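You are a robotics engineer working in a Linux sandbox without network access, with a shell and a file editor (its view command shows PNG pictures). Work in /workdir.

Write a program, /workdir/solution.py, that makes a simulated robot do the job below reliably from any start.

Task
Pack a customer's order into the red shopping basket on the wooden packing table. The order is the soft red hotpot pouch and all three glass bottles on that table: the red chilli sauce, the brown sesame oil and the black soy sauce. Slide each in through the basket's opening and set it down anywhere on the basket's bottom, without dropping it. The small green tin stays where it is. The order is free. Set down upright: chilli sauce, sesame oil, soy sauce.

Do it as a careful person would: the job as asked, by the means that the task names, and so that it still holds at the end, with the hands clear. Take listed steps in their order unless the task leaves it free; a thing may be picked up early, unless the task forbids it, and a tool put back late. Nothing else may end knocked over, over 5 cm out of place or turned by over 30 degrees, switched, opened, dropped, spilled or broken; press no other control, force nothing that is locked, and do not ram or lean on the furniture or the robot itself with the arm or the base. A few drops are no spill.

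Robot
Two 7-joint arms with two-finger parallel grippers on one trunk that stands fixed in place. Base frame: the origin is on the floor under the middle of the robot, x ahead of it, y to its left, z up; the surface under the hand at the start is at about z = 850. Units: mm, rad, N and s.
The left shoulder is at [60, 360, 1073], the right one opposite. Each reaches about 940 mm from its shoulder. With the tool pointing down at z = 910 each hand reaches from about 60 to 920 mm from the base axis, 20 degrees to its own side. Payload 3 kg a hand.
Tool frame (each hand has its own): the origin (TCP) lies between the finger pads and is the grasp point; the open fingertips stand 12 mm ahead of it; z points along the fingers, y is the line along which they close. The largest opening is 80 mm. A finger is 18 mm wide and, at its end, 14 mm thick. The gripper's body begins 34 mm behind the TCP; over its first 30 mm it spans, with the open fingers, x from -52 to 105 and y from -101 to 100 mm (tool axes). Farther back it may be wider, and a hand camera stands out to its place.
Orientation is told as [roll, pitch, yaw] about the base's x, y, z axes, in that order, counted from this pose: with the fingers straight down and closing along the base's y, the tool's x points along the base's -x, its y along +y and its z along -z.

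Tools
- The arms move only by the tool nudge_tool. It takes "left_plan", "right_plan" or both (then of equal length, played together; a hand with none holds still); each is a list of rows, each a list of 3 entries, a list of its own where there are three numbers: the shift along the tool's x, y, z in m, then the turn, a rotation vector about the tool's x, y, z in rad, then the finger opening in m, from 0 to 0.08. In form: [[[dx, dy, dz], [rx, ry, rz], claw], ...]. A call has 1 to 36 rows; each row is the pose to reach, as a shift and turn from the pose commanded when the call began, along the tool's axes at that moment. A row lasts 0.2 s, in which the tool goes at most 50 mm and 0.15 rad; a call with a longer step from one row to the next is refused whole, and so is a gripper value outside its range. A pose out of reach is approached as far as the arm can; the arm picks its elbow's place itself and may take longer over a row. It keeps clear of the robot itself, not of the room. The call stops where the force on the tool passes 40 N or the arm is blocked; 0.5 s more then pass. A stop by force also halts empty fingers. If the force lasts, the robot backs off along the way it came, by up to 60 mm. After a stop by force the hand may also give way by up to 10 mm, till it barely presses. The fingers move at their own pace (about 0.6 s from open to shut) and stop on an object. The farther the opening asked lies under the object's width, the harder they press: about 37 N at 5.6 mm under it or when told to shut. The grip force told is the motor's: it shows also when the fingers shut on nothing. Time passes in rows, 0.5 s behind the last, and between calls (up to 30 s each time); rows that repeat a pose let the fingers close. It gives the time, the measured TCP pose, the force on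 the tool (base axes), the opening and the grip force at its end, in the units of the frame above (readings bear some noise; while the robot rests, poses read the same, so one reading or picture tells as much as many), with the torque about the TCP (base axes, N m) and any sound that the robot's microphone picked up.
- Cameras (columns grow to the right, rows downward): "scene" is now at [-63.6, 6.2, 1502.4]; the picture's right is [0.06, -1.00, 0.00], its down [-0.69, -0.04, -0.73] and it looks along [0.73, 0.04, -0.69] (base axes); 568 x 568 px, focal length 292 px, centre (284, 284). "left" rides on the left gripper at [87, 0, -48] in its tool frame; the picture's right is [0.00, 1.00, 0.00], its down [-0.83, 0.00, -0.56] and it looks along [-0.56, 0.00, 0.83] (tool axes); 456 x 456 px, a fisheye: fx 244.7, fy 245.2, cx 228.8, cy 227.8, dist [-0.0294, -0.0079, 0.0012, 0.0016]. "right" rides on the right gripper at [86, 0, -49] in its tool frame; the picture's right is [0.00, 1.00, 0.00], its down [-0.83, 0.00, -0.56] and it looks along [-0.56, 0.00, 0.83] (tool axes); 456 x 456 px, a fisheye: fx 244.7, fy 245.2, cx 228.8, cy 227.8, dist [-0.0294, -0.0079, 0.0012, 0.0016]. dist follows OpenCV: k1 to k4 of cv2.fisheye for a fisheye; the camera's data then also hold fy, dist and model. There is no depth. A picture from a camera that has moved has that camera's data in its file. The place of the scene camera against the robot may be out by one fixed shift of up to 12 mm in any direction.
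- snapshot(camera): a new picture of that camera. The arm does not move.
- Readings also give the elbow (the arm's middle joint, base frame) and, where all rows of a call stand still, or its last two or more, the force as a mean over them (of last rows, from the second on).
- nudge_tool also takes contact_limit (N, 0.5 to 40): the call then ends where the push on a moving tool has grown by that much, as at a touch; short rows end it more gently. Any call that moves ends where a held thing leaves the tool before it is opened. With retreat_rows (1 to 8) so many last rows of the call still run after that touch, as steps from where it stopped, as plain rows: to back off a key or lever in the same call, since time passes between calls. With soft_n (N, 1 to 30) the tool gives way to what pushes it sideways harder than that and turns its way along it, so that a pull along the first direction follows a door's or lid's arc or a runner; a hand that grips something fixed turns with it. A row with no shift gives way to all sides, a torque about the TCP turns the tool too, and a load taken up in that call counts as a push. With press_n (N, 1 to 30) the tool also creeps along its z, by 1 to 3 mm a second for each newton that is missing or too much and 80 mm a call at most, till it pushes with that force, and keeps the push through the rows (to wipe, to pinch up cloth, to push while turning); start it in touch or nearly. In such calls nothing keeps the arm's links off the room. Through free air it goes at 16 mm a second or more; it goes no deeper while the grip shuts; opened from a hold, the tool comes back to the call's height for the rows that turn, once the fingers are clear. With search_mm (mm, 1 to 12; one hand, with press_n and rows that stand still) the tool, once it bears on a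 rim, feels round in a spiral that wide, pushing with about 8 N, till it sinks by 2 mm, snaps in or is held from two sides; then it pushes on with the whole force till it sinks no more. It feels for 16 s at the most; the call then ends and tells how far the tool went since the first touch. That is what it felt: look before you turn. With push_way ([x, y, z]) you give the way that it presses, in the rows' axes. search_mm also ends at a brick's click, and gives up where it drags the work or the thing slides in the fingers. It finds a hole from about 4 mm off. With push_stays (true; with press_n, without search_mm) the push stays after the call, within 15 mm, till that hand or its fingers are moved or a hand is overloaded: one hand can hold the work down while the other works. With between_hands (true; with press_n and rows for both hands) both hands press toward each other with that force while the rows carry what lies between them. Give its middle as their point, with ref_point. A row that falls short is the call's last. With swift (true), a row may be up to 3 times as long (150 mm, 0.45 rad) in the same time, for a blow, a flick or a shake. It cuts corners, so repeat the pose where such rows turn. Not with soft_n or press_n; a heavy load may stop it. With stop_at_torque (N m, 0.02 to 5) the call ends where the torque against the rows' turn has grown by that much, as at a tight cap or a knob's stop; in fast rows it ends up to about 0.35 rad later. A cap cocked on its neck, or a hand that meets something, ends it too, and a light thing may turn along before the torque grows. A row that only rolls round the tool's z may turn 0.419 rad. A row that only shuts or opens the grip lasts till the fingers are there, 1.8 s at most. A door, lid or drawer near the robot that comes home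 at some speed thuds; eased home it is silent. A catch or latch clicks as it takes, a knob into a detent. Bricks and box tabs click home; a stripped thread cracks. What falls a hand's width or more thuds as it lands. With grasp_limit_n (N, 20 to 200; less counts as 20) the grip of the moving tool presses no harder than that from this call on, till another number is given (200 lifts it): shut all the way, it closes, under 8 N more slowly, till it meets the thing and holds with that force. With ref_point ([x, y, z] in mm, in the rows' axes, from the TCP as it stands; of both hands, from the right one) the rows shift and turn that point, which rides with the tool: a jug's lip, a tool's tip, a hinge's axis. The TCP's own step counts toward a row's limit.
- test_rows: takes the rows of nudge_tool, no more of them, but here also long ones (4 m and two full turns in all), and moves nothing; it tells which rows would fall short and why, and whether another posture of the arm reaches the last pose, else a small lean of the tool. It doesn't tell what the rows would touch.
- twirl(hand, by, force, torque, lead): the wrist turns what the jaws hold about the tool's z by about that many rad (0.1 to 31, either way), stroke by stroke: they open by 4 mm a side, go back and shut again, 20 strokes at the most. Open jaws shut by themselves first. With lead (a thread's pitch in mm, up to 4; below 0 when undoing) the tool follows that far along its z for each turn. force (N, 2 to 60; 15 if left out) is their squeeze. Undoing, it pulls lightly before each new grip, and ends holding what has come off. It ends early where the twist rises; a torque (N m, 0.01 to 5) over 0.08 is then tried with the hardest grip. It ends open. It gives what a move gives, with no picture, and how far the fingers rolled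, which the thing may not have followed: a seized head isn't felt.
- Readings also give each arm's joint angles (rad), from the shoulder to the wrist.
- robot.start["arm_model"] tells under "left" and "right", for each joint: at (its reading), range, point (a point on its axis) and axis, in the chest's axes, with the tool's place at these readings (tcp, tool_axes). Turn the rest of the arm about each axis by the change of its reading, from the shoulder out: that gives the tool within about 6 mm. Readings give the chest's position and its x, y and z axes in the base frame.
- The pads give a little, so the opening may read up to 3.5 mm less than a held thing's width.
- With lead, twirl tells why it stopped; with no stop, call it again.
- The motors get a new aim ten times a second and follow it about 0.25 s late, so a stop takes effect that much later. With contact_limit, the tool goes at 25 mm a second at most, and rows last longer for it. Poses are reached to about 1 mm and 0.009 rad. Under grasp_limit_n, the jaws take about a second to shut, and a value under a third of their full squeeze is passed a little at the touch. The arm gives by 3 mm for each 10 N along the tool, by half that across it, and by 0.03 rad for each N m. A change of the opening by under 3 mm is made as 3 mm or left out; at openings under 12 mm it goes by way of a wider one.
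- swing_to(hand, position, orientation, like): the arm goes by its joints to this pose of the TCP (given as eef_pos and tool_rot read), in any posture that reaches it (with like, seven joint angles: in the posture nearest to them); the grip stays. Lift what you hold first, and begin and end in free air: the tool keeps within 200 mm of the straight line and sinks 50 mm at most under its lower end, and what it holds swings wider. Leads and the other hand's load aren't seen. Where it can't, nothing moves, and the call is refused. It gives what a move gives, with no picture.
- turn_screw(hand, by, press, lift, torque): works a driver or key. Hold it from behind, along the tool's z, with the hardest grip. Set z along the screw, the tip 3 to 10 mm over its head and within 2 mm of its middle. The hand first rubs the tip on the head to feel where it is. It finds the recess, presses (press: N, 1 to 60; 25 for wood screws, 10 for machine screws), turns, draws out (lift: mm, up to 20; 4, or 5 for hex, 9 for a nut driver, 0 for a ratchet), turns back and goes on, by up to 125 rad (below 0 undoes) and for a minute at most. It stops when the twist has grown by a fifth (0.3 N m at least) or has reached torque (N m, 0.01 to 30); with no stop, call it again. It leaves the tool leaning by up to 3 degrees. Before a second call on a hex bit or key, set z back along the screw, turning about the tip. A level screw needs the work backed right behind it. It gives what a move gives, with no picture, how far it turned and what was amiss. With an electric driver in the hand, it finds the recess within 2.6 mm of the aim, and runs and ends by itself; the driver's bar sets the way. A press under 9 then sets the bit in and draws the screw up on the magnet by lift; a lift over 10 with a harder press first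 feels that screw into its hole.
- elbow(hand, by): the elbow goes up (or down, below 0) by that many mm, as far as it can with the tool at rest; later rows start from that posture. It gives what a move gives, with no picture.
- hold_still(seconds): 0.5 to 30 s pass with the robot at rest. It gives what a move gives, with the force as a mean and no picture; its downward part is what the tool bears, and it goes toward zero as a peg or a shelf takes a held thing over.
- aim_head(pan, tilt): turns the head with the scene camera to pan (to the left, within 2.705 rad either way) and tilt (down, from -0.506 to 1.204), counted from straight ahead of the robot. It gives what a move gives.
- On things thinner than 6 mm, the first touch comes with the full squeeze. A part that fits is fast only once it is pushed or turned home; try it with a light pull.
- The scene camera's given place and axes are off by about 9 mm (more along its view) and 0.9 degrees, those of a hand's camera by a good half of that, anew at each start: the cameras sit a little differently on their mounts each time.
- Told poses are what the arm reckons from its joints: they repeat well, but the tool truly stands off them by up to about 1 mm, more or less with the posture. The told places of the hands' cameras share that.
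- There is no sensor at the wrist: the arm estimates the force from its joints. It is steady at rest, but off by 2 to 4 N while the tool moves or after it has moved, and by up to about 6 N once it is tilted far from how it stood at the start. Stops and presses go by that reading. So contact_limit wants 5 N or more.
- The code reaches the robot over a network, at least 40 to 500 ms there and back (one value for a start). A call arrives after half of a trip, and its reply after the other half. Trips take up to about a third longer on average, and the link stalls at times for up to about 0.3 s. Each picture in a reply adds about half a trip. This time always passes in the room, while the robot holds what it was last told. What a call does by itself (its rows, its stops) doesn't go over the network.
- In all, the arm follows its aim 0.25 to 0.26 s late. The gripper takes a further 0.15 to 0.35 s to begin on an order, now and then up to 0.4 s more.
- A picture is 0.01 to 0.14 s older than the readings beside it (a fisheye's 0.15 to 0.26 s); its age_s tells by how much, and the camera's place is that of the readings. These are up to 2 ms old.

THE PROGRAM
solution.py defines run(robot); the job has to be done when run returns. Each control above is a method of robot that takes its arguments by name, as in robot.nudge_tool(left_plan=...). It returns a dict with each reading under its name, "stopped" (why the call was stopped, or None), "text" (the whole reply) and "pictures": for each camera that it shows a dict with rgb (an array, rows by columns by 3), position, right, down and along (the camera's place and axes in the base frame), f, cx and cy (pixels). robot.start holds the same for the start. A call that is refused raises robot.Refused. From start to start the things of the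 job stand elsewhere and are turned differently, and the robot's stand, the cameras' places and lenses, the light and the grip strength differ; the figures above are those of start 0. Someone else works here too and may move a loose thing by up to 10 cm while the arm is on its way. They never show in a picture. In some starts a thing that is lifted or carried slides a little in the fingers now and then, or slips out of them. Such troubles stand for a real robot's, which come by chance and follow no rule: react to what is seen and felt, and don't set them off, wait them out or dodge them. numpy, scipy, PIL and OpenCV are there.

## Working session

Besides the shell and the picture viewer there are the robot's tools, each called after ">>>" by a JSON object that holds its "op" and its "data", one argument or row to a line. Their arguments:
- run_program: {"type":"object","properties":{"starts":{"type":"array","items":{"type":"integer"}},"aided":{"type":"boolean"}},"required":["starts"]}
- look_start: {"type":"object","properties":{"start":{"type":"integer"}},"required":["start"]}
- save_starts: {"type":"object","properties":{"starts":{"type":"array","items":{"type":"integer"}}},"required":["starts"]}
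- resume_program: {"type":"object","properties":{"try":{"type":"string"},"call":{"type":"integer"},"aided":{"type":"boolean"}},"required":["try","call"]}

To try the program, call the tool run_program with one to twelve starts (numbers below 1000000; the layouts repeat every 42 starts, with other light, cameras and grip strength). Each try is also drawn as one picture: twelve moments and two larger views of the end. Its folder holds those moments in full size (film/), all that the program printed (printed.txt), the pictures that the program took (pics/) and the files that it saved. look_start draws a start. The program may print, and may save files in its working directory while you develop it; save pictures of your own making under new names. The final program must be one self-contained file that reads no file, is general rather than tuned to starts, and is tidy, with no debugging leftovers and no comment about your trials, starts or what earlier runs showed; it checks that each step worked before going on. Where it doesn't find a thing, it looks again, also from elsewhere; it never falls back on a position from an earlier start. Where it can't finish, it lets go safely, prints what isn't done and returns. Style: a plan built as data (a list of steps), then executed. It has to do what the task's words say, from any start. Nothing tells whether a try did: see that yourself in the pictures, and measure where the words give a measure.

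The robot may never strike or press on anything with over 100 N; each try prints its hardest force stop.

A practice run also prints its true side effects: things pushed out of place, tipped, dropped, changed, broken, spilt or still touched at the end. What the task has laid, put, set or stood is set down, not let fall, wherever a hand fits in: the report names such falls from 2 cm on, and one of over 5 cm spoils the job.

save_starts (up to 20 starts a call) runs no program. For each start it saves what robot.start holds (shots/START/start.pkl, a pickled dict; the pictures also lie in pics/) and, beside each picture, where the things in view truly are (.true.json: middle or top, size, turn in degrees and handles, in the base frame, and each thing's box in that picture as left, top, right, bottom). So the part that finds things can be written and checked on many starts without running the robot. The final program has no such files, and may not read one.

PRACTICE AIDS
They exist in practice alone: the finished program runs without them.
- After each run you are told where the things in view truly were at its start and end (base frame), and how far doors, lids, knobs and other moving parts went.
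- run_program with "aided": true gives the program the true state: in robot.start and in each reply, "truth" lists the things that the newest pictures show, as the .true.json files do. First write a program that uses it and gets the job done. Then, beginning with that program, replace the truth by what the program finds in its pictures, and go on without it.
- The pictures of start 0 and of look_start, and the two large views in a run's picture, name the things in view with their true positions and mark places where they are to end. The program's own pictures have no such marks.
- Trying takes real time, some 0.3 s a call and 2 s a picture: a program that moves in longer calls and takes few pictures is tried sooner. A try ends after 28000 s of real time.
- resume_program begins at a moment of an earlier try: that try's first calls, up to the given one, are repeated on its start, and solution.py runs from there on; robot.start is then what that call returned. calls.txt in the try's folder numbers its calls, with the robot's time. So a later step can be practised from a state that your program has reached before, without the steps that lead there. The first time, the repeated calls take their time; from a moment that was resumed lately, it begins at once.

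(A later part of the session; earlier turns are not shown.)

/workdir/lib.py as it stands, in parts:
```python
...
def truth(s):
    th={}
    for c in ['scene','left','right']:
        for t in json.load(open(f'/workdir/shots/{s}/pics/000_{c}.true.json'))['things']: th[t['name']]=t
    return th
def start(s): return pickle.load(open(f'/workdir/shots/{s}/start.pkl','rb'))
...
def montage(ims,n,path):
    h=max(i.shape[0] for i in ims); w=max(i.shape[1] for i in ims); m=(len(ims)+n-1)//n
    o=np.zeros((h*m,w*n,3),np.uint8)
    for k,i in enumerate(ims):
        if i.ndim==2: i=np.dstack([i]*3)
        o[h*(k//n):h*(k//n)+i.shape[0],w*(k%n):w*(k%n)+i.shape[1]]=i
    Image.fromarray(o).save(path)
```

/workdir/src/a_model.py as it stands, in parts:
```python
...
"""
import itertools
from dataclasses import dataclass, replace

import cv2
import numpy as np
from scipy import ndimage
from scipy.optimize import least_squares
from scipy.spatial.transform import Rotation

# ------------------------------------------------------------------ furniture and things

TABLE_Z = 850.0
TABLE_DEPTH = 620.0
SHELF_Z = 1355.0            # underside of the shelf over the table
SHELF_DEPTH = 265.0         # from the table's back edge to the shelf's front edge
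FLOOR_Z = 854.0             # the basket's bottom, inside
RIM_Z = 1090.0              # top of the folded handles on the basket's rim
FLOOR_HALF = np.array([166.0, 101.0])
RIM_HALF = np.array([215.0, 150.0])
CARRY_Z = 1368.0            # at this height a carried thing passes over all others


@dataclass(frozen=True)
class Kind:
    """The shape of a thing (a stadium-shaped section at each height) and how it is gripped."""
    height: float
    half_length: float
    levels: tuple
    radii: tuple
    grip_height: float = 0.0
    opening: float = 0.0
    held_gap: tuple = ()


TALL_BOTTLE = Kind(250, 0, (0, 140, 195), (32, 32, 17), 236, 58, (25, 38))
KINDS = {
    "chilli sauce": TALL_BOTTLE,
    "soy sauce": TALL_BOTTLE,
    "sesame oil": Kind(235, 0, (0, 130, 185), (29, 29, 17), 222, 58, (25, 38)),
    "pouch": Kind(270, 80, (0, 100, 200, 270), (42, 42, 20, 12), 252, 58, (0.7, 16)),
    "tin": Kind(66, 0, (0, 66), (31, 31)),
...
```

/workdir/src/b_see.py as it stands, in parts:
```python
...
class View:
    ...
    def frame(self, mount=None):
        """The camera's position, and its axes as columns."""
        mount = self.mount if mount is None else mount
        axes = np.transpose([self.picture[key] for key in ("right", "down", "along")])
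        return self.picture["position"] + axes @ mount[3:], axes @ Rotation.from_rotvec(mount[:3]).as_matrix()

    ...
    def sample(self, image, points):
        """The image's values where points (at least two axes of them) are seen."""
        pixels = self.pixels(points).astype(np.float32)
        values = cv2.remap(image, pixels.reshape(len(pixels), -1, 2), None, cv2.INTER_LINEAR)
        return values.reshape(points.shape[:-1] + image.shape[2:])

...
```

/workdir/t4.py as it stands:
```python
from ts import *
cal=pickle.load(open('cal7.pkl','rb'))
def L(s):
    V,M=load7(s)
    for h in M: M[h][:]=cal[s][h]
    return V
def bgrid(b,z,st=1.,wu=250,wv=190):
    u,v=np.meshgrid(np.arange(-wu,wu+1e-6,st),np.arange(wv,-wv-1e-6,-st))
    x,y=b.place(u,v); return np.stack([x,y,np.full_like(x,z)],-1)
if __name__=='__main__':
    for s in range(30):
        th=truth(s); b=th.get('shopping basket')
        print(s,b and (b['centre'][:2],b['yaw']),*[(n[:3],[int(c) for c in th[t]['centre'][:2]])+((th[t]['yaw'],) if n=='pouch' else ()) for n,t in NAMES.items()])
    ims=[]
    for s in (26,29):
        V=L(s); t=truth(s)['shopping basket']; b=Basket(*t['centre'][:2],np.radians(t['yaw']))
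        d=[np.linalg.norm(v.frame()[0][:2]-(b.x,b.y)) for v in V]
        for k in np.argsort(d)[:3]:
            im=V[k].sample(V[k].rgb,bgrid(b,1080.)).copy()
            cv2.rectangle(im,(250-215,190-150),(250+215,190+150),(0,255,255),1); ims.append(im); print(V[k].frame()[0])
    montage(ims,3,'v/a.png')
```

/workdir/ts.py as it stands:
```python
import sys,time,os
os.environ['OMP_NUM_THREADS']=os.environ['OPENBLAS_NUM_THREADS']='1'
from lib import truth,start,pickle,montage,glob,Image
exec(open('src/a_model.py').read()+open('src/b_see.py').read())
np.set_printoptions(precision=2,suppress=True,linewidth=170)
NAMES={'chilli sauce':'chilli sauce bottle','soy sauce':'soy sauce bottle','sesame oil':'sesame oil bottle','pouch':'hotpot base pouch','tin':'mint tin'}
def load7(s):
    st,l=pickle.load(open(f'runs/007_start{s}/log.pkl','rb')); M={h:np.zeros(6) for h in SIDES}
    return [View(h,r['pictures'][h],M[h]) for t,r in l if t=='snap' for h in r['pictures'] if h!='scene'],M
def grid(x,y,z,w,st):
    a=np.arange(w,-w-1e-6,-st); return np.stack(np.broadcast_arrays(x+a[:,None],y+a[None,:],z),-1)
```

View /workdir/v/a.png

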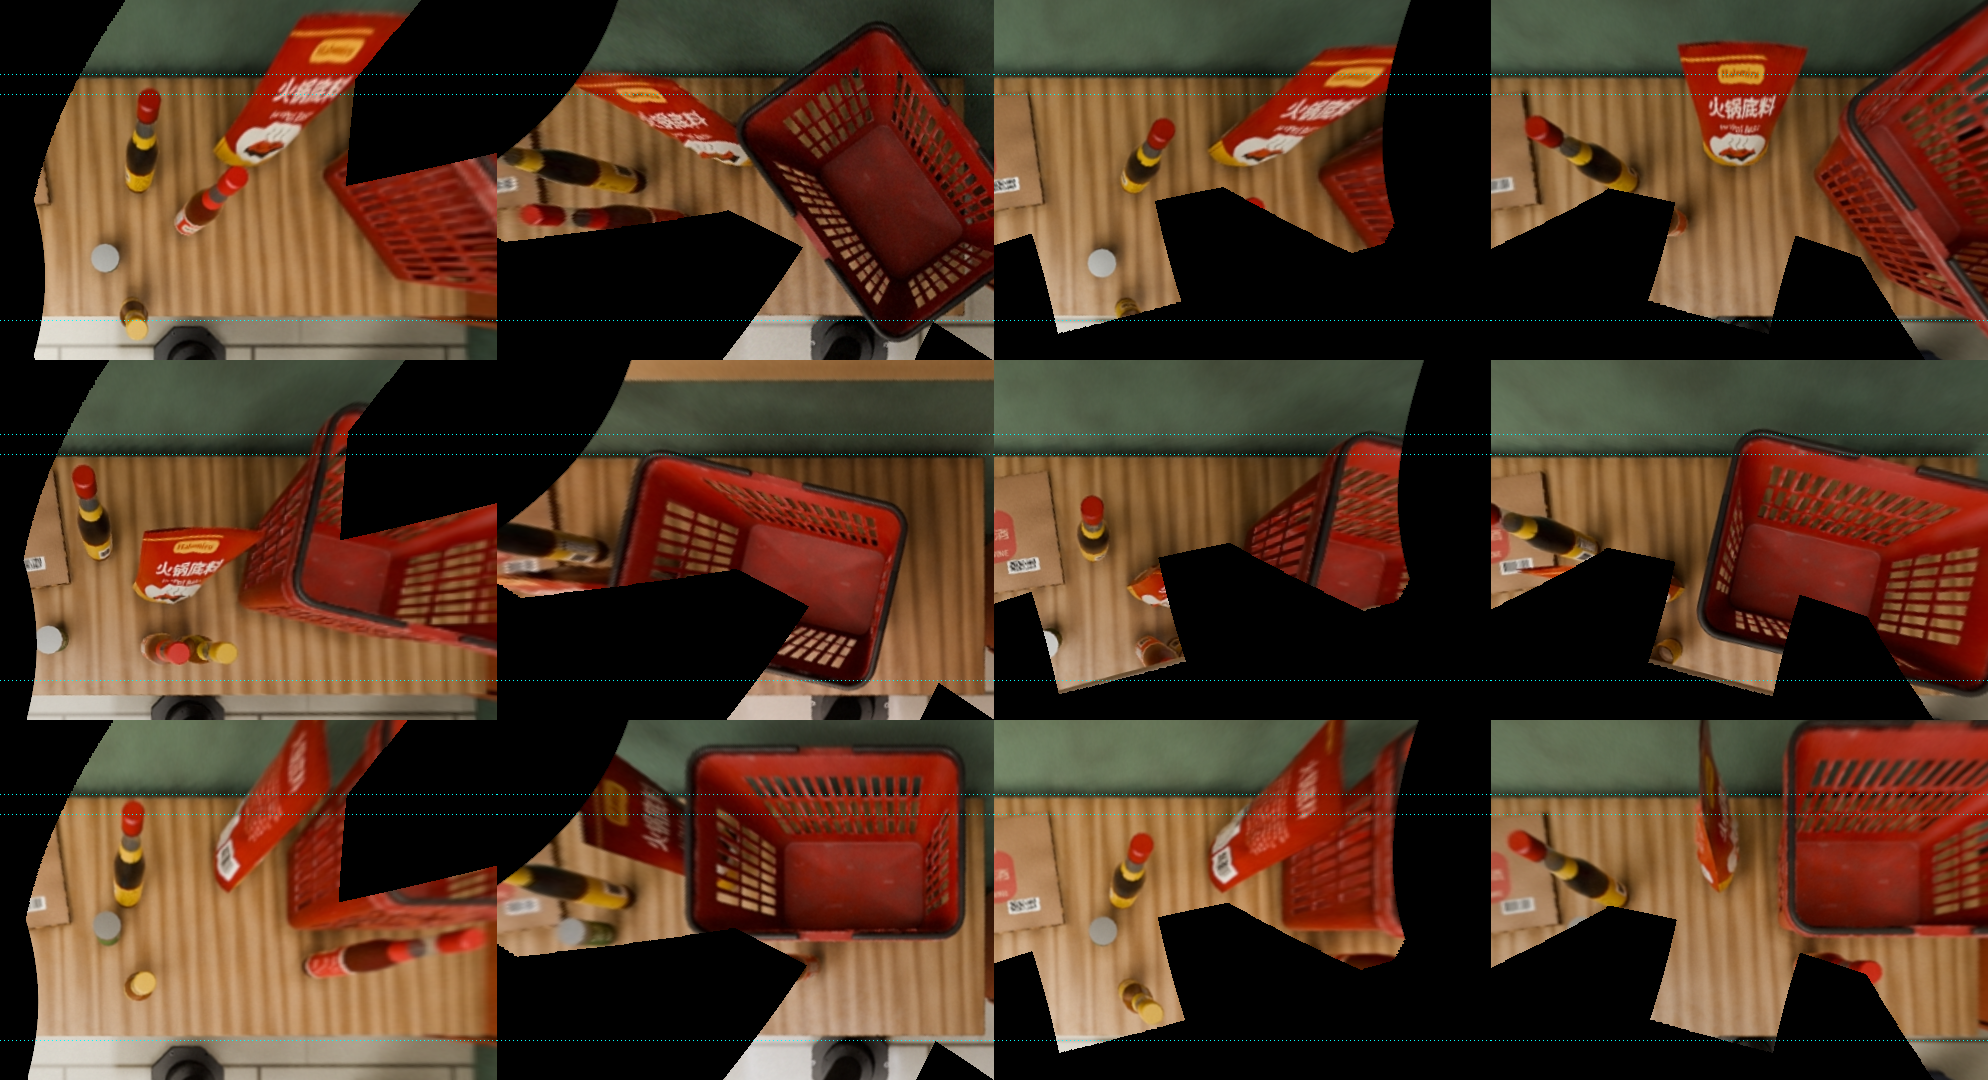

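```bash
cd /workdir && cat > t6.py <<'E'
from t4 import *
def vgrid(c,yaw,w=110,z0=830,z1=1140,st=.8):
    u,z=np.meshgrid(np.arange(-w,w,st),np.arange(z1,z0,-st))
    return np.stack([c[0]+u*np.cos(yaw),c[1]+u*np.sin(yaw),z],-1)
ims=[]
for s,n,ks in((0,'pouch',(0,3,8)),(14,'pouch',(3,)),(25,'pouch',(10,4)),(26,'pouch',(10,6)),(29,'pouch',(10,8)),(0,'chilli sauce',(3,8)),(0,'soy sauce',(3,)),(4,'sesame oil',(3,))):
    V=L(s); t=truth(s)[NAMES[n]]
    for k in ks:
        v=V[k]; c=t['centre']; p=v.frame()[0]
        yaw=np.radians(t['yaw']) if n=='pouch' else np.arctan2(c[1]-p[1],c[0]-p[0])+np.pi/2
        im=v.sample(v.rgb,vgrid(c,yaw)).copy()
        for u in((-78,-65,65,78) if n=='pouch' else (-32,-16,16,32)): im[::5,int((110+u)/.8)]=(0,255,255)
        for z in(850,950,1050,1120): im[int((1140-z)/.8),::5]=(0,255,255)
        ims.append(im)
montage(ims,7,'v/a.png')
E
python3 t6.py
```

```text
(no output)
```

View /workdir/v/a.png

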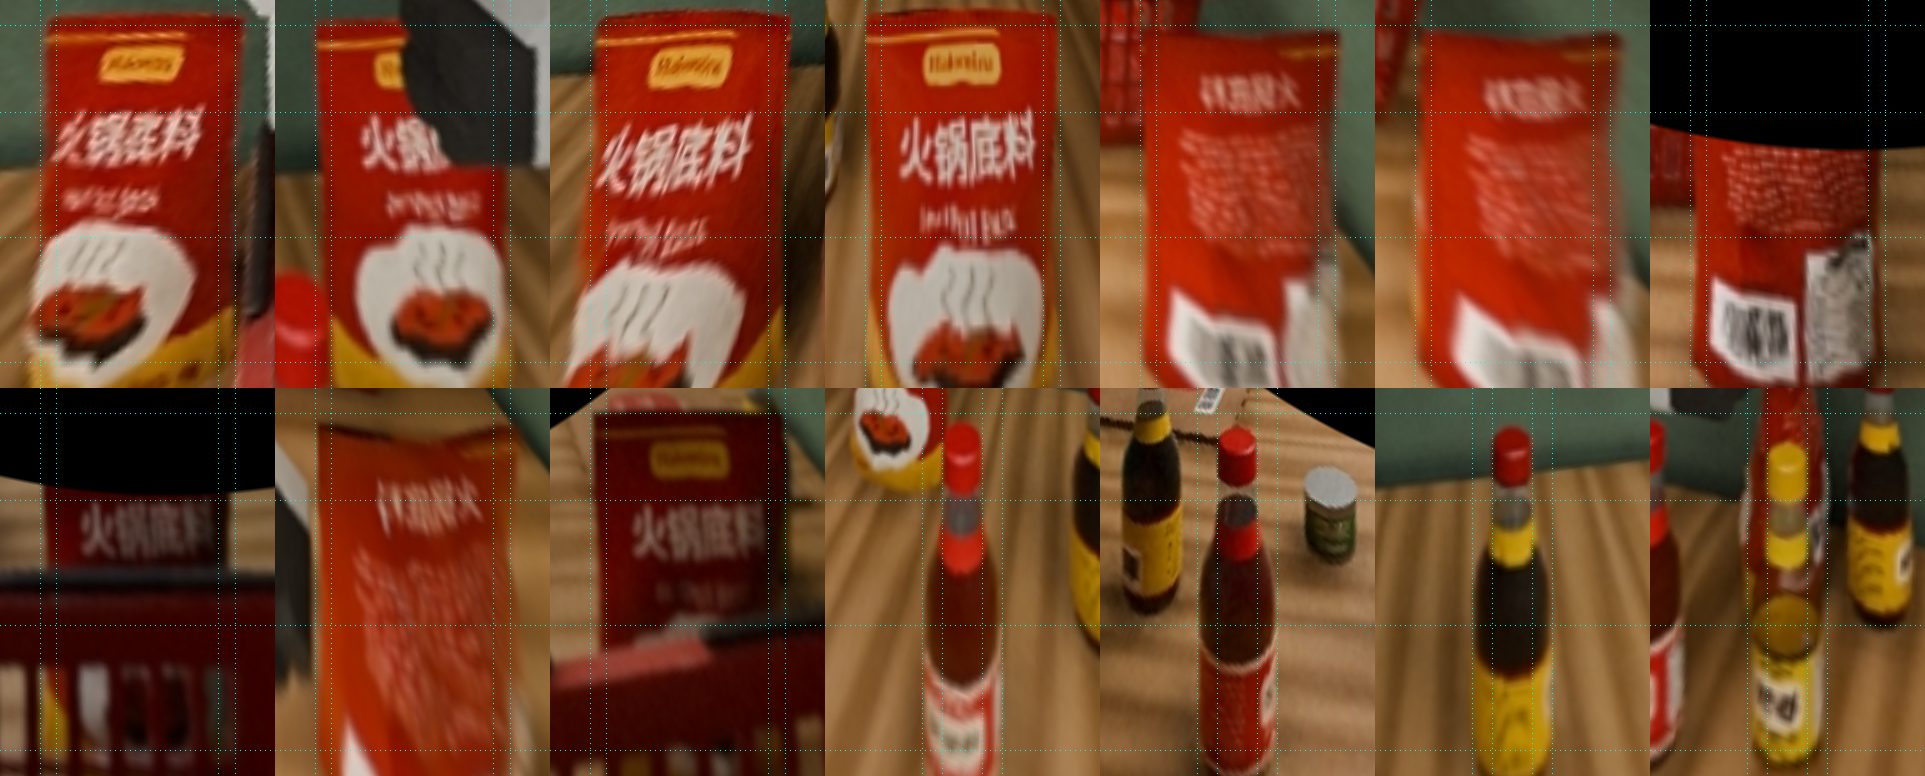

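```bash
cd /workdir && python3 - <<'E'
s=open('src/a_model.py').read()
i=s.index('import itertools'); head=s[:i]
body='''import itertools
from dataclasses import dataclass, replace
from functools import lru_cache

import cv2
import numpy as np
from scipy import ndimage
from scipy.optimize import least_squares
from scipy.spatial.transform import Rotation

# ------------------------------------------------------------------ furniture and things

TABLE_Z = 850.0
TABLE_DEPTH = 600.0
SHELF_Z = 1355.0            # underside of the shelf over the table
SHELF_DEPTH = 260.0         # from the table's back edge to the shelf's front edge
FLOOR_Z = 854.0             # the basket's bottom, inside
RIM_Z = 1088.0              # top of the folded handles on the basket's rim
FLOOR_HALF = np.array([170.0, 104.0])
RIM_HALF = np.array([215.0, 150.0])
CLEAR_Z = 1150.0            # all things on the table are well below this height
CARRY_Z = 1372.0            # at this height of the hand a carried thing passes over all others


@dataclass(frozen=True)
class Kind:
    """The shape of a thing (a stadium-shaped section at each height) and how it is gripped."""
    height: float
    levels: tuple
    radii: tuple
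    half_lengths: tuple
    grip_height: float = 0.0
    held_gap: tuple = ()


TALL_BOTTLE = Kind(250, (0, 140, 195), (32, 32, 16), (0, 0, 0), 237, (25, 38))
KINDS = {
    "chilli sauce": TALL_BOTTLE,
    "soy sauce": TALL_BOTTLE,
    "sesame oil": Kind(235, (0, 130, 185), (28, 28, 16), (0, 0, 0), 224, (25, 38)),
    "pouch": Kind(270, (0, 100, 200, 270), (40, 40, 20, 10), (70, 70, 75, 78), 252, (0.7, 16)),
    "tin": Kind(66, (0, 66), (31, 31), (0, 0)),
}
ORDER = ("chilli sauce", "soy sauce", "sesame oil", "pouch")


@dataclass(frozen=True)
class Thing:
    """An upright thing on the table or, if packed, in the basket."""
    name: str
    x: float
    y: float
    yaw: float = 0.0
    packed: bool = False

    @property
    def kind(self):
        return KINDS[self.name]

    @property
    def xy(self):
        return np.array([self.x, self.y])

    @property
    def foot(self):
        return FLOOR_Z if self.packed else TABLE_Z

    def distance(self, points):
        """Signed distance of points from the thing's surface."""
        kind = self.kind
        u, v = to_frame(points, self.x, self.y, self.yaw)
        height = points[..., 2] - self.foot
        radius = np.interp(height, kind.levels, kind.radii)
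        u = np.maximum(np.abs(u) - np.maximum(np.interp(height, kind.levels, kind.half_lengths) - radius, 0), 0)
        return corner(np.sqrt(u * u + v * v) - radius, height - kind.height)


@dataclass(frozen=True)
class Basket:
    x: float
    y: float
    yaw: float

    def place(self, u, v):
        """Base x and y of a point that is given along and across the basket."""
        c, s = np.cos(self.yaw), np.sin(self.yaw)
        return self.x + c * u - s * v, self.y + s * u + c * v

    def outside(self, points, half, radius=35.0):
        """Signed distance, seen from above, from a rounded rectangle round the basket's middle."""
        u, v = to_frame(points, self.x, self.y, self.yaw)
        return corner(np.abs(u) - half[0] + radius, np.abs(v) - half[1] + radius) - radius

    def distance(self, points):
        """Signed distance of points from the basket's walls and rim."""
        z = points[..., 2]
        half_thickness = np.interp(z, (1040, 1060), (2, 7))
        flare = np.interp(z, (FLOOR_Z, 1080), (0, 32)) + half_thickness
        return corner(np.abs(self.outside(points, FLOOR_HALF) - flare) - half_thickness, z - RIM_Z)


@dataclass(frozen=True)
class Scene:
    back: float             # x of the table's back edge
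    basket: Basket
    things: tuple

    @property
    def shelf(self):
        return self.back - SHELF_DEPTH

    @property
    def waiting(self):
        return [thing for thing in self.things if thing.name in ORDER and not thing.packed]

    def get(self, name):
        return next((thing for thing in self.things if thing.name == name), None)

    def without(self, name):
        return replace(self, things=tuple(thing for thing in self.things if thing.name != name))

    def having(self, thing):
        things = self.without(thing.name).things + (thing,)
        return replace(self, things=tuple(sorted(things, key=lambda each: each.name)))

    def clearance(self, centres, radii):
        """The free space round each of the spheres."""
        x, y, z = centres[..., 0], centres[..., 1], centres[..., 2]
        bracket = np.maximum(0.87 * (SHELF_Z - z) - 0.5 * (x - self.shelf - 20), y + 290)
        free = np.minimum(np.minimum(corner(self.shelf - x, SHELF_Z - z), bracket), self.back + 10 - x)
        low = z - radii < CLEAR_Z
        if low.any():
            near = centres[low]
            distances = [body.distance(near) for body in self.things + (self.basket,)]
            free[low] = np.minimum(free[low], np.min(distances, axis=0))
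        return free - radii


def corner(a, b):
    """Signed distance from the quadrant a < 0, b < 0."""
    outer = np.sqrt(np.maximum(a, 0) ** 2 + np.maximum(b, 0) ** 2)
    return outer + np.minimum(np.maximum(a, b), 0)


def to_frame(points, x, y, yaw):
    c, s = float(np.cos(yaw)), float(np.sin(yaw))
    dx, dy = points[..., 0] - float(x), points[..., 1] - float(y)
    return c * dx + s * dy, c * dy - s * dx


def unit(vectors):
    vectors = np.asarray(vectors, float)
    return vectors / np.linalg.norm(vectors, axis=-1, keepdims=True)


def half_turn(angle):
    """The angle, modulo half a turn, that is nearest to zero."""
    return (angle + np.pi / 2) % np.pi - np.pi / 2


@lru_cache(None)
def body_spheres(kind):
    """Spheres (along, across, up, radius) that fill a thing, counted from where it is gripped."""
    spheres = []
    for height in np.arange(45, kind.grip_height - 20, 38):
        radius = np.interp(height, kind.levels, kind.radii)
        reach = max(np.interp(height, kind.levels, kind.half_lengths) - radius, 0)
        spheres += [(u, 0, height, radius) for u in np.unique(np.linspace(-reach, reach, 3))]
    across, along = kind.radii[0] - 10, max(kind.half_lengths[0], kind.radii[0]) - 10
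    spheres += [(along * np.cos(angle), across * np.sin(angle), 10, 10) for angle in np.arange(8) * np.pi / 4]
    return np.array(spheres) - (0, 0, kind.grip_height, 0)


# ------------------------------------------------------------------ the arms

SIDES = {"left": 1, "right": -1}
FINGERS_DOWN = np.diag([-1.0, 1.0, -1.0])       # tool axes at roll, pitch, yaw = 0
HOME_JOINTS = (-0.25, -0.54, 0.0, 2.0, 0.0, 1.17, -3.1)
ELBOW_STRAIGHT = 0.47       # joint 4 of a fully stretched arm
OTHER_SIDE = 370.0          # a hand keeps this side of the other one, which waits at home
OPENING = 58.0              # of the fingers on their way to a thing

# (x, y, z, radius) in the tool frame: the gripper's body, the block under it, the camera, the wrist.
HAND_SPHERES = np.array(
    [(-9, y, -44, 11) for y in np.linspace(-91, 91, 13)]
    + [(9, y, -44, 11) for y in np.linspace(-91, 91, 5)]
    + [(0, y, -86, 32) for y in np.linspace(-72, 72, 5)]
    + [(-42, y, -54, 13) for y in (-6, 6)] + [(-36, 0, -76, 21), (88, 0, -66, 23), (55, 0, -75, 15)]
    + [(0, 0, z, 56) for z in (-130, -165, -200, -225, -250)])
# (back from the wrist along the forearm, towards the forearm's side plate, radius)
FOREARM_SPHERES = np.array([(320, 0, 62), (260, 0, 62), (205, 20, 58), (150, 72, 42), (100, 86, 42),
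                            (50, 88, 44), (0, 84, 54), (0, 40, 56), (0, -5, 56)])


def home(hand):
    return np.array([500.0, SIDES[hand] * 500.0, CARRY_Z, SIDES[hand] * 0.3, np.radians(30)])


def attitude(pose):
    """The tool's axes, as columns, at one pose or at an array of them."""
    ca, sa, ct, st = np.cos(pose[..., 3]), np.sin(pose[..., 3]), np.cos(pose[..., 4]), np.sin(pose[..., 4])
    rows = [[ct * ca, sa, st * ca], [ct * sa, -ca, st * sa], [st, np.zeros_like(st), -ct]]
    return np.stack([np.stack(row, axis=-1) for row in rows], axis=-2)


def subdivide(vias, step, turn):
    """The poses along straight legs between vias (..., K, 5), without the first via."""
    poses = []
    for k in range(vias.shape[-2] - 1):
        first, leg = vias[..., k, :], vias[..., k + 1, :] - vias[..., k, :]
        count = max(np.linalg.norm(leg[..., :3], axis=-1).max() / step,
                    np.linalg.norm(leg[..., 3:], axis=-1).max() / turn)
        count = max(int(np.ceil(count)), 1)
        poses += [first + leg * (i + 1) / count for i in range(count)]
    return np.stack(poses, axis=-2)


def hand_spheres(poses, load=None):
    """Centres (..., M, 3) and radii (M) of spheres that fill the hand and what it holds."""
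    gap = 16 if load else OPENING / 2
    fingers = [(0, side * (gap + y), z, r) for side in (-1, 1) for y, z, r in ((7, 2, 11), (14, -20, 14))]
    hand = np.vstack([HAND_SPHERES, fingers])
    offsets, radii = hand[:, :3] @ attitude(poses).swapaxes(-1, -2), hand[:, 3]
    if load:
        body, upright = body_spheres(load), attitude(poses * (1, 1, 1, 1, 0)) * (1, 1, -1)
        offsets = np.concatenate([offsets, body[:, :3] @ upright.swapaxes(-1, -2)], axis=-2)
        radii = np.r_[radii, body[:, 3]]
    return (poses[..., None, :3] + offsets).astype(np.float32), radii.astype(np.float32)


class Arm:
    """Kinematics and body of one arm. All methods work on batches of postures."""

    def __init__(self, hand, model, chest):
        self.hand, self.side = hand, SIDES[hand]
        self.zero, self.range = np.array(model["at"]), np.array(model["range"])
        self.points, self.axes = np.array(model["point"]) + chest, unit(model["axis"])
        self.tcp = np.array(model["tcp"]) + chest
        self.tool = Rotation.from_matrix(np.transpose(model["tool_axes"])).as_matrix()
        self.skews = [np.cross(np.eye(3), axis) for axis in self.axes]
        self.home_joints = self.follow(HOME_JOINTS, np.tile(home(hand), (1, 12, 1)))[0, -1]

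    def bearing(self, x, y):
        return np.arctan2(y - self.points[0, 1], x - self.points[0, 0])

    def chain(self, joints):
        """The TCP, the tool's axes, and a point on and the axis of each joint."""
        turn, shift, points, axes = np.tile(np.eye(3), (len(joints), 1, 1)), 0.0, [], []
        for angle, point, axis, skew in zip((joints - self.zero).T, self.points, self.axes, self.skews):
            points.append(turn @ point + shift)
            axes.append(turn @ axis)
            angle = angle[:, None, None]
            turn = turn @ (np.eye(3) + np.sin(angle) * skew + (1 - np.cos(angle)) * (skew @ skew))
            shift = points[-1] - turn @ point
        return turn @ self.tcp + shift, turn @ self.tool, np.stack(points, 1), np.stack(axes, 1)

    def advance(self, joints, poses):
        """One step towards the poses by the least joint motion, which is how the robot moves."""
        tcp, tool, points, axes = self.chain(joints)
        jacobian = np.concatenate([np.cross(axes, tcp[:, None] - points) / 1000, axes], axis=2)
        error = np.concatenate([(poses[:, :3] - tcp) / 1000,
                                np.cross(tool, attitude(poses), axis=1).sum(axis=2) / 2], axis=1)
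        normal = jacobian.transpose(0, 2, 1) @ jacobian + 1e-4 * np.eye(6)
        return joints + np.clip((jacobian @ np.linalg.solve(normal, error[..., None]))[..., 0], -0.5, 0.5)

    def follow(self, joints, poses):
        """The postures (N, S, 7) through which the arm follows poses (N, S, 5)."""
        joints, postures = np.broadcast_to(joints, (len(poses), 7)), []
        for k in range(poses.shape[1]):
            joints = self.advance(joints, poses[:, k])
            postures.append(joints)
        return np.stack(postures, axis=1)

    def posture(self, poses):
        """The postures in which the arm arrives at poses (N, 5) from home."""
        vias = np.stack([np.broadcast_to(home(self.hand), poses.shape), poses, poses, poses], axis=1)
        return self.follow(self.home_joints, subdivide(vias, 70, 0.2))[:, -1]

    def margins(self, scene, joints, poses, load=None):
        """The room, in mm, to the scene and to the arm's own limits along poses (N, S, 5); the last postures."""
        postures = self.follow(joints, poses)
        swing = np.abs(np.diff(postures, axis=1, prepend=postures[:, :1])).max(axis=2).ravel()
        shape, joints, poses = poses.shape[:2], postures.reshape(-1, 7), poses.reshape(-1, 5)
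        tcp, _, points, axes = self.chain(joints)
        wrist = points[:, 4]
        ahead = axes[:, 4] * np.sign(np.sum(axes[:, 4] * (wrist - points[:, 3]), axis=1))[:, None]
        forearm = (wrist[:, None] - ahead[:, None] * FOREARM_SPHERES[:, :1]
                   - self.side * axes[:, 5, None] * FOREARM_SPHERES[:, 1:2])
        centres, radii = hand_spheres(poses, load)
        centres = np.concatenate([centres, forearm], axis=1, dtype=np.float32)
        radii = np.concatenate([radii, FOREARM_SPHERES[:, 2] + 4], dtype=np.float32)
        limits = np.minimum(joints - self.range[:, 0], self.range[:, 1] - joints).min(axis=1)
        margins = [scene.clearance(centres, radii).min(axis=1),
                   (self.side * centres[..., 1] - radii).min(axis=1) + OTHER_SIDE,
                   100 * limits, 50 * (joints[:, 3] - ELBOW_STRAIGHT), 60 * (0.5 - swing),
                   100 - 5 * np.linalg.norm(tcp - poses[:, :3], axis=1)]
        return np.min(margins, axis=0).reshape(shape), postures[:, -1]
'''
open('src/a_model.py','w').write(head+body)
E
cat > src/c_plan.py <<'E'


# ------------------------------------------------------------------ planning

LEANS = np.radians([20, 28, 36, 44, 51, 57])
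HEADINGS = np.radians([0, 15, -15, 30, -30, 48, -48])
HOVER = 16.0                # a thing is lifted this far before it moves sideways
TRIP_COST = 2.0
BOTTLE_SLOTS = [(u, v) for u in (-120, -40, 40, 120) for v in (-56, 56)]
POUCH_SLOTS = ([(u, 0, np.pi / 2) for u in (-112, 112)] + [(u, v, 0) for u in (-80, 80) for v in (-47, 47)]
               + [(s * 92, 0, a * np.pi / 4) for s in (-1, 1) for a in (-1, 1)])


@dataclass(frozen=True)
class Trip:
    """One step of the plan: a hand takes a thing and sets it down as goal."""
    hand: str
    thing: Thing
    goal: Thing
    way_out: np.ndarray     # vias from the grip on the thing up to carrying height
    way_in: np.ndarray      # the same from the grip on the goal


def risk(margin):
    """The cost of passing something with this much room."""
    return 10 * np.exp(np.clip(-margin / 4, -20, 20))


def lifted(pose):
    return pose + (0, 0, HOVER, 0, 0)


def backed_off(pose):
    """The pose from which the open hand looks at a thing, clear of its top."""
    shift = np.zeros_like(pose)
    shift[..., 0], shift[..., 1], shift[..., 2] = -25 * np.cos(pose[..., 3]), -25 * np.sin(pose[..., 3]), 48
    return pose + shift


def grips(arm, thing, twisted):
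    """Poses that grip a thing, and the cost of each. The pouch's soft top may be pinched askew."""
    bearing = arm.bearing(thing.x, thing.y)
    if thing.name == "pouch":
        twists = np.radians([0, 15, -15, 30, -30, 45, -45, 56, -56] if twisted else [0])
        headings, costs = bearing + half_turn(thing.yaw + twists - bearing), 4 * twists ** 2
    else:
        headings, costs = bearing + HEADINGS, 0.2 * HEADINGS ** 2
    z = thing.foot + thing.kind.grip_height
    poses = [(thing.x, thing.y, z, heading, lean) for lean in LEANS for heading in headings]
    return np.array(poses), np.tile(costs, len(LEANS))


def ways_up(shelf, pose, load):
    """Paths from a grip out from under the shelf and up to carrying height."""
    centres, radii = hand_spheres(pose, load)
    overhang = (centres[:, 0] + radii)[centres[:, 2] > pose[2] - 20].max() - shelf
    if load.half_lengths[-1]:
        overhang = max(overhang, pose[0] + load.half_lengths[-1] * abs(np.cos(pose[3])) - shelf - 10)
    ways = set()
    for room, aside, rise in itertools.product((7, 22), (0, 0.5, -0.5, 1.2, -1.2), (0, 90)):
        back = max(overhang + room, 0)
        ways.add((back, aside * back, rise if back else 0))
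    return [[pose, lifted(pose), lifted(pose) + (-back, aside, rise, 0, 0),
             pose + (-back, aside, CARRY_Z - pose[2], 0, 0)] for back, aside, rise in sorted(ways)]


class Visits:
    """The ways in which one arm can fetch a thing from a place or bring it there, with their costs."""

    def __init__(self, arm, furniture, thing, twisted):
        poses, costs = grips(arm, thing, twisted)
        probes = np.stack([poses, backed_off(poses)], axis=1)
        joints = arm.posture(poses)
        margins = arm.margins(furniture, joints, probes)[0].min(axis=1)
        ways = [(k, way) for k in np.flatnonzero(margins > 0)
                for way in ways_up(furniture.shelf, poses[k], thing.kind)]
        self.costs = np.zeros(0)
        if not ways:
            return
        index, ways = map(np.array, zip(*ways))
        path = subdivide(ways, 35, 0.15)
        margins = np.minimum(margins[index], arm.margins(furniture, joints[index], path, thing.kind)[0].min(axis=1))
        good = margins > -4
        self.ways, self.costs = ways[good], (risk(margins) + costs[index])[good]
        self.leans = np.abs(self.ways[:, 0, 4, None] - LEANS).argmin(axis=1)
        swept = []
        for centres, radii in (hand_spheres(path[good], thing.kind), hand_spheres(probes[index][good])):
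            low = np.nonzero(centres[..., 2] - radii < CLEAR_Z)
            swept.append((low[0], centres[low], radii[low[2]]))
        self.owners, self.centres, self.radii = map(np.concatenate, zip(*swept))

    @lru_cache(None)
    def hindrance(self, other):
        """What another thing adds to the cost of each way."""
        near = np.abs(self.centres[:, :2] - other.xy).max(axis=1) < 140
        margins = np.full(len(self.costs), 80.0)
        np.minimum.at(margins, self.owners[near], other.distance(self.centres[near]) - self.radii[near])
        return risk(margins)

    def cheapest(self, others):
        """For each lean the least cost among the other things, and the number of that way."""
        table = np.full((len(LEANS), len(self.costs) + 1), np.inf)
        if len(self.costs):
            table[self.leans, np.arange(len(self.costs))] = self.costs + sum(map(self.hindrance, others))
        return table.min(axis=1), table.argmin(axis=1)


class Planner:
    """Finds the order, the hands and the places that pack the things with the least risk."""

    def __init__(self, arms, scene):
        self.arms, self.furniture, self.start = arms, replace(scene, things=()), scene

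    @lru_cache(None)
    def visits(self, hand, thing):
        if thing.name == "soy sauce":
            return self.visits(hand, replace(thing, name="chilli sauce"))
        return Visits(self.arms[hand], self.furniture, thing, thing in self.start.things)

    def trip(self, thing, goal, others):
        """The cheapest trip from thing to goal among the other things, and its cost."""
        best = np.inf, None
        for hand in SIDES:
            pick, place = self.visits(hand, thing), self.visits(hand, goal)
            (pick_costs, pick_ways), (place_costs, place_ways) = pick.cheapest(others), place.cheapest(others)
            costs = TRIP_COST + pick_costs + place_costs
            lean = costs.argmin()
            if costs[lean] < best[0]:
                best = costs[lean], Trip(hand, thing, goal, pick.ways[pick_ways[lean]], place.ways[place_ways[lean]])
        return best

    def slots(self, name, others):
        """The free places for a thing in the basket."""
        basket = self.furniture.basket
        places = POUCH_SLOTS if name == "pouch" else [(u, v, 0) for u, v in BOTTLE_SLOTS]
        slots = [Thing(name, *basket.place(u, v), basket.yaw + turn, True) for u, v, turn in places]
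        return [slot for slot in slots if all(gap(slot, other) > 6 for other in others)]

    def spots(self, name, others):
        """Free places on the table, in front of the shelf, where one hand can leave a thing for the other."""
        spots = [Thing(name, self.furniture.shelf - back, y) for back in (130, 240) for y in (-30, 70, 170, 270)]
        return [spot for spot in spots if all(gap(spot, other) > 35 for other in others + (self.furniture.basket,))]

    def routes(self, thing, others):
        """For each slot the cheapest list of trips that brings the thing there, with its cost."""
        stages = sorted(((*self.trip(thing, spot, others), spot) for spot in self.spots(thing.name, others)),
                        key=lambda stage: stage[0] + 0.002 * stage[2].y)[:3]
        for slot in self.slots(thing.name, others):
            cost, trip = self.trip(thing, slot, others)
            best = cost, [trip]
            for first_cost, first, spot in stages:
                if first_cost + TRIP_COST < best[0]:
                    cost, trip = self.trip(spot, slot, others)
                    if first_cost + cost < best[0]:
                        best = first_cost + cost, [first, trip]
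            yield best

    @lru_cache(None)
    def plan(self, scene):
        """The cheapest list of trips that packs what is waiting, with its cost."""
        best = HOPELESS * len(scene.waiting), []
        for thing in scene.waiting:
            for cost, trips in self.routes(thing, scene.without(thing.name).things):
                if cost < min(best[0], HOPELESS):
                    rest_cost, rest = self.plan(scene.having(trips[-1].goal))
                    if cost + rest_cost < best[0]:
                        best = cost + rest_cost, trips + rest
        return best


HOPELESS = 60.0


@lru_cache(None)
def gap(thing, other):
    """The room between a standing thing and another body."""
    centres, radii = hand_spheres(np.array([thing.x, thing.y, thing.foot + thing.kind.grip_height, thing.yaw, 0]),
                                  thing.kind)
    count = len(body_spheres(thing.kind))
    room = (other.distance(centres[-count:]) - radii[-count:]).min()
    return -room if isinstance(other, Basket) and other.outside(thing.xy, RIM_HALF) < 0 else room
E
cat > tp.py <<'E'
import sys,time,os
os.environ['OMP_NUM_THREADS']=os.environ['OPENBLAS_NUM_THREADS']='1'
from lib import truth,start,pickle
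exec(open('src/a_model.py').read()+open('src/c_plan.py').read())
np.set_printoptions(precision=2,suppress=True,linewidth=170)
NAMES={'chilli sauce':'chilli sauce bottle','soy sauce':'soy sauce bottle','sesame oil':'sesame oil bottle','pouch':'hotpot base pouch','tin':'mint tin'}
NEAR={2,3,8,10,13,14,15,16,17,18,19,22,23,24}
def scene_of(s):
    th=truth(s); b=th.get('shopping basket',{'centre':[690,0],'yaw':0})
    return Scene(980. if s in NEAR else 1030.,Basket(*b['centre'][:2],np.radians(b['yaw'])),tuple(Thing(n,*th[t]['centre'][:2],np.radians(th[t]['yaw']) if n=='pouch' else 0.) for n,t in NAMES.items()))
st=start(0)
arms={h:Arm(h,st['arm_model'][h],np.array(st['chest position'])) for h in SIDES}
def show(plan): return ' | '.join('%s %s%s l%.0f h%.0f>%.0f (%.0f,%.0f)'%(t.hand[0].upper(),t.thing.name[:3],'' if t.goal.packed else '*',np.degrees(t.way_out[0,4]),np.degrees(t.way_out[0,3]),np.degrees(t.way_in[0,3]),t.goal.x,t.goal.y) for t in plan)
if __name__=='__main__':
  for s in map(int,sys.argv[1:]):
    sc=scene_of(s); t=time.time()
    c,plan=Planner(arms,sc).plan(sc)
    print(s,'cost %.1f'%c,'%.0fs'%(time.time()-t),show(plan),flush=True)
E
timeout 500 python3 tp.py 0 1 2
```

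```text
0 cost 73.3 3s L chi* l28 h-10>-27 (640,70) | R chi l57 h37>-21 (843,-240) | L ses* l20 h5>-40 (530,-30) | R ses l36 h35>-24 (778,-287) | L soy* l36 h1>-34 (640,-30) | R soy l28 h30>-34 (712,-196)
1 cost 8.9 4s R chi l44 h49>10 (812,-221) | L soy l44 h4>-21 (699,-108) | L ses l28 h-2>-35 (643,-52) | L pou l44 h0>-45 (598,-153)
2 cost 13.9 3s R chi l57 h-4>-50 (737,-386) | R pou l57 h2>-14 (723,-277) | L soy l51 h2>-48 (609,-239) | L ses l28 h10>-51 (531,-220)
```

```bash
cd /workdir && python3 - <<'E'
s=open('src/c_plan.py').read()
s=s.replace('''    @lru_cache(None)
    def hindrance''','''    def hindrance''').replace('''        self.costs = np.zeros(0)
''','''        self.costs, self.hindrance = np.zeros(0), lru_cache(None)(self.hindrance)
''').replace('''    @lru_cache(None)
    def visits''','''    def visits''').replace('''    @lru_cache(None)
    def plan''','''    def plan''').replace('''replace(scene, things=()), scene
''','''replace(scene, things=()), scene
        self.visits, self.plan = lru_cache(None)(self.visits), lru_cache(None)(self.plan)
''')
open('src/c_plan.py','w').write(s)
E
(timeout 500 python3 tp.py $(seq 3 15) > p0.txt &  timeout 500 python3 tp.py $(seq 16 29) > p1.txt; wait); cat p0.txt p1.txt
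```

```text
3 cost 35.9 4s L pou l57 h-15>-26 (729,-154) | R chi l51 h53>-44 (713,-316) | L ses* l20 h26>-43 (480,-30) | R ses l28 h38>1 (647,-194) | L soy l51 h7>-49 (612,-266)
4 cost 27.9 3s L ses* l28 h36>-27 (640,70) | R ses l28 h37>1 (707,-177) | L pou* l57 h1>-0 (530,-30) | R pou l57 h0>-77 (743,-374) | L soy* l51 h-7>-27 (640,70) | R soy l57 h37>-39 (725,-255) | R chi l28 h32>-32 (597,-203)
5 cost 67.5 3s R chi l36 h44>18 (786,-130) | R soy l51 h46>-42 (767,-289) | L ses l36 h15>-53 (675,-116)
6 cost 10.0 7s R chi l44 h54>11 (853,-202) | L ses l44 h17>-33 (822,-128) | L soy l44 h3>-54 (719,-172) | L pou l57 h-2>23 (711,-10)
7 cost 14.8 3s R chi l51 h39>-46 (791,-331) | L ses* l20 h2>-22 (530,170) | R ses l36 h48>-40 (773,-253) | L soy l51 h-1>-38 (755,-175) | R pou l44 h43>-77 (663,-238)
8 cost 70.0 4s R ses l44 h9>-45 (724,-324) | R chi l51 h28>-36 (820,-196) | L soy* l28 h45>-43 (480,-30) | R soy l36 h38>-33 (682,-192)
9 cost 157.5 2s L chi l51 h-23>-55 (528,-305) | R soy l57 h5>-42 (766,-280)
10 cost 67.9 4s R ses l57 h38>-5 (748,-238) | R chi l44 h60>-17 (553,-248) | L soy l36 h-7>-39 (679,-150)
11 cost 13.3 4s R ses l44 h52>-45 (779,-326) | R pou l57 h0>-7 (831,-229) | R chi l51 h56>-35 (713,-206) | L soy l44 h3>-44 (634,-196)
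12 cost 72.4 3s L soy* l28 h-8>-11 (530,270) | R soy l44 h38>-20 (833,-231) | L ses* l20 h5>-22 (530,170) | R ses l36 h33>-24 (777,-288) | R chi l28 h37>-35 (697,-210)
13 cost 14.8 4s R pou l57 h46>-67 (764,-193) | R ses l20 h51>-31 (676,-170) | R chi l28 h45>-32 (602,-201) | L soy l36 h-7>-37 (529,-232)
14 cost 9.2 8s L soy l28 h9>-25 (752,42) | R ses l36 h55>26 (734,-36) | L pou l51 h74>-13 (645,-171) | L chi l28 h-3>-33 (624,-10)
15 cost 66.9 3s L ses l44 h21>-61 (646,-255) | L soy l36 h1>-57 (663,-176) | L chi l28 h-22>-46 (553,-153)
16 cost 19.4 4s R chi l57 h-12>-53 (758,-422) | R pou l57 h0>-35 (784,-314) | L soy l44 h5>-58 (691,-238) | L ses l36 h-6>-59 (626,-192)
17 cost 66.5 4s L ses l44 h-7>-59 (688,-251) | L soy l36 h-14>-54 (737,-188) | R chi l28 h48>22 (649,-119)
18 cost 240.0 2s 
19 cost 66.6 3s L chi l28 h-24>-45 (556,-143) | L ses l44 h-13>-59 (667,-225) | L soy l36 h-1>-40 (668,-145)
20 cost 8.4 7s L soy l36 h8>-29 (810,-56) | L ses l36 h6>-35 (650,-56) | L pou l36 h0>0 (770,47) | L chi l20 h-9>-31 (570,56)
21 cost 9.1 5s R chi l51 h54>12 (855,-194) | L soy l44 h12>-37 (712,-124) | L ses l28 h24>-38 (640,-89) | L pou l51 h-0>-26 (630,-199)
22 cost 9.1 6s R ses l28 h51>17 (724,-153) | R chi l36 h46>22 (752,-77) | R pou l51 h15>-65 (627,-257) | L soy l28 h-9>-34 (646,-39)
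23 cost 9.4 4s R chi l44 h7>-48 (739,-357) | R pou l51 h0>-26 (749,-247) | L soy l36 h6>-58 (645,-186) | L ses l28 h-5>-45 (573,-151)
24 cost 66.6 2s R chi l36 h37>20 (660,-143) | L ses l20 h-3>-45 (549,-127) | L soy l36 h23>-50 (538,-207)
25 cost 73.3 4s R chi l51 h29>-32 (861,-130) | L ses l44 h3>-27 (861,-50) | L soy l44 h3>-31 (749,-50)
26 cost 67.9 2s R ses l44 h16>-43 (746,-295) | R soy l44 h40>-36 (746,-215) | R chi l36 h27>-34 (634,-215)
27 cost 9.9 7s L pou l51 h-1>-58 (719,-223) | L ses l44 h12>-47 (804,-107) | L soy l36 h6>-27 (822,-29) | R chi l36 h43>29 (712,-3)
28 cost 69.6 3s R ses l36 h48>-45 (786,-319) | L soy* l57 h-2>-18 (640,170) | R soy l51 h42>-39 (805,-241) | R chi l28 h43>-35 (697,-214)
29 cost 8.5 7s L soy l44 h9>-26 (827,-15) | L chi l28 h-10>-20 (807,95) | L ses l36 h35>-33 (669,-43) | L pou l20 h0>10 (612,51)
```

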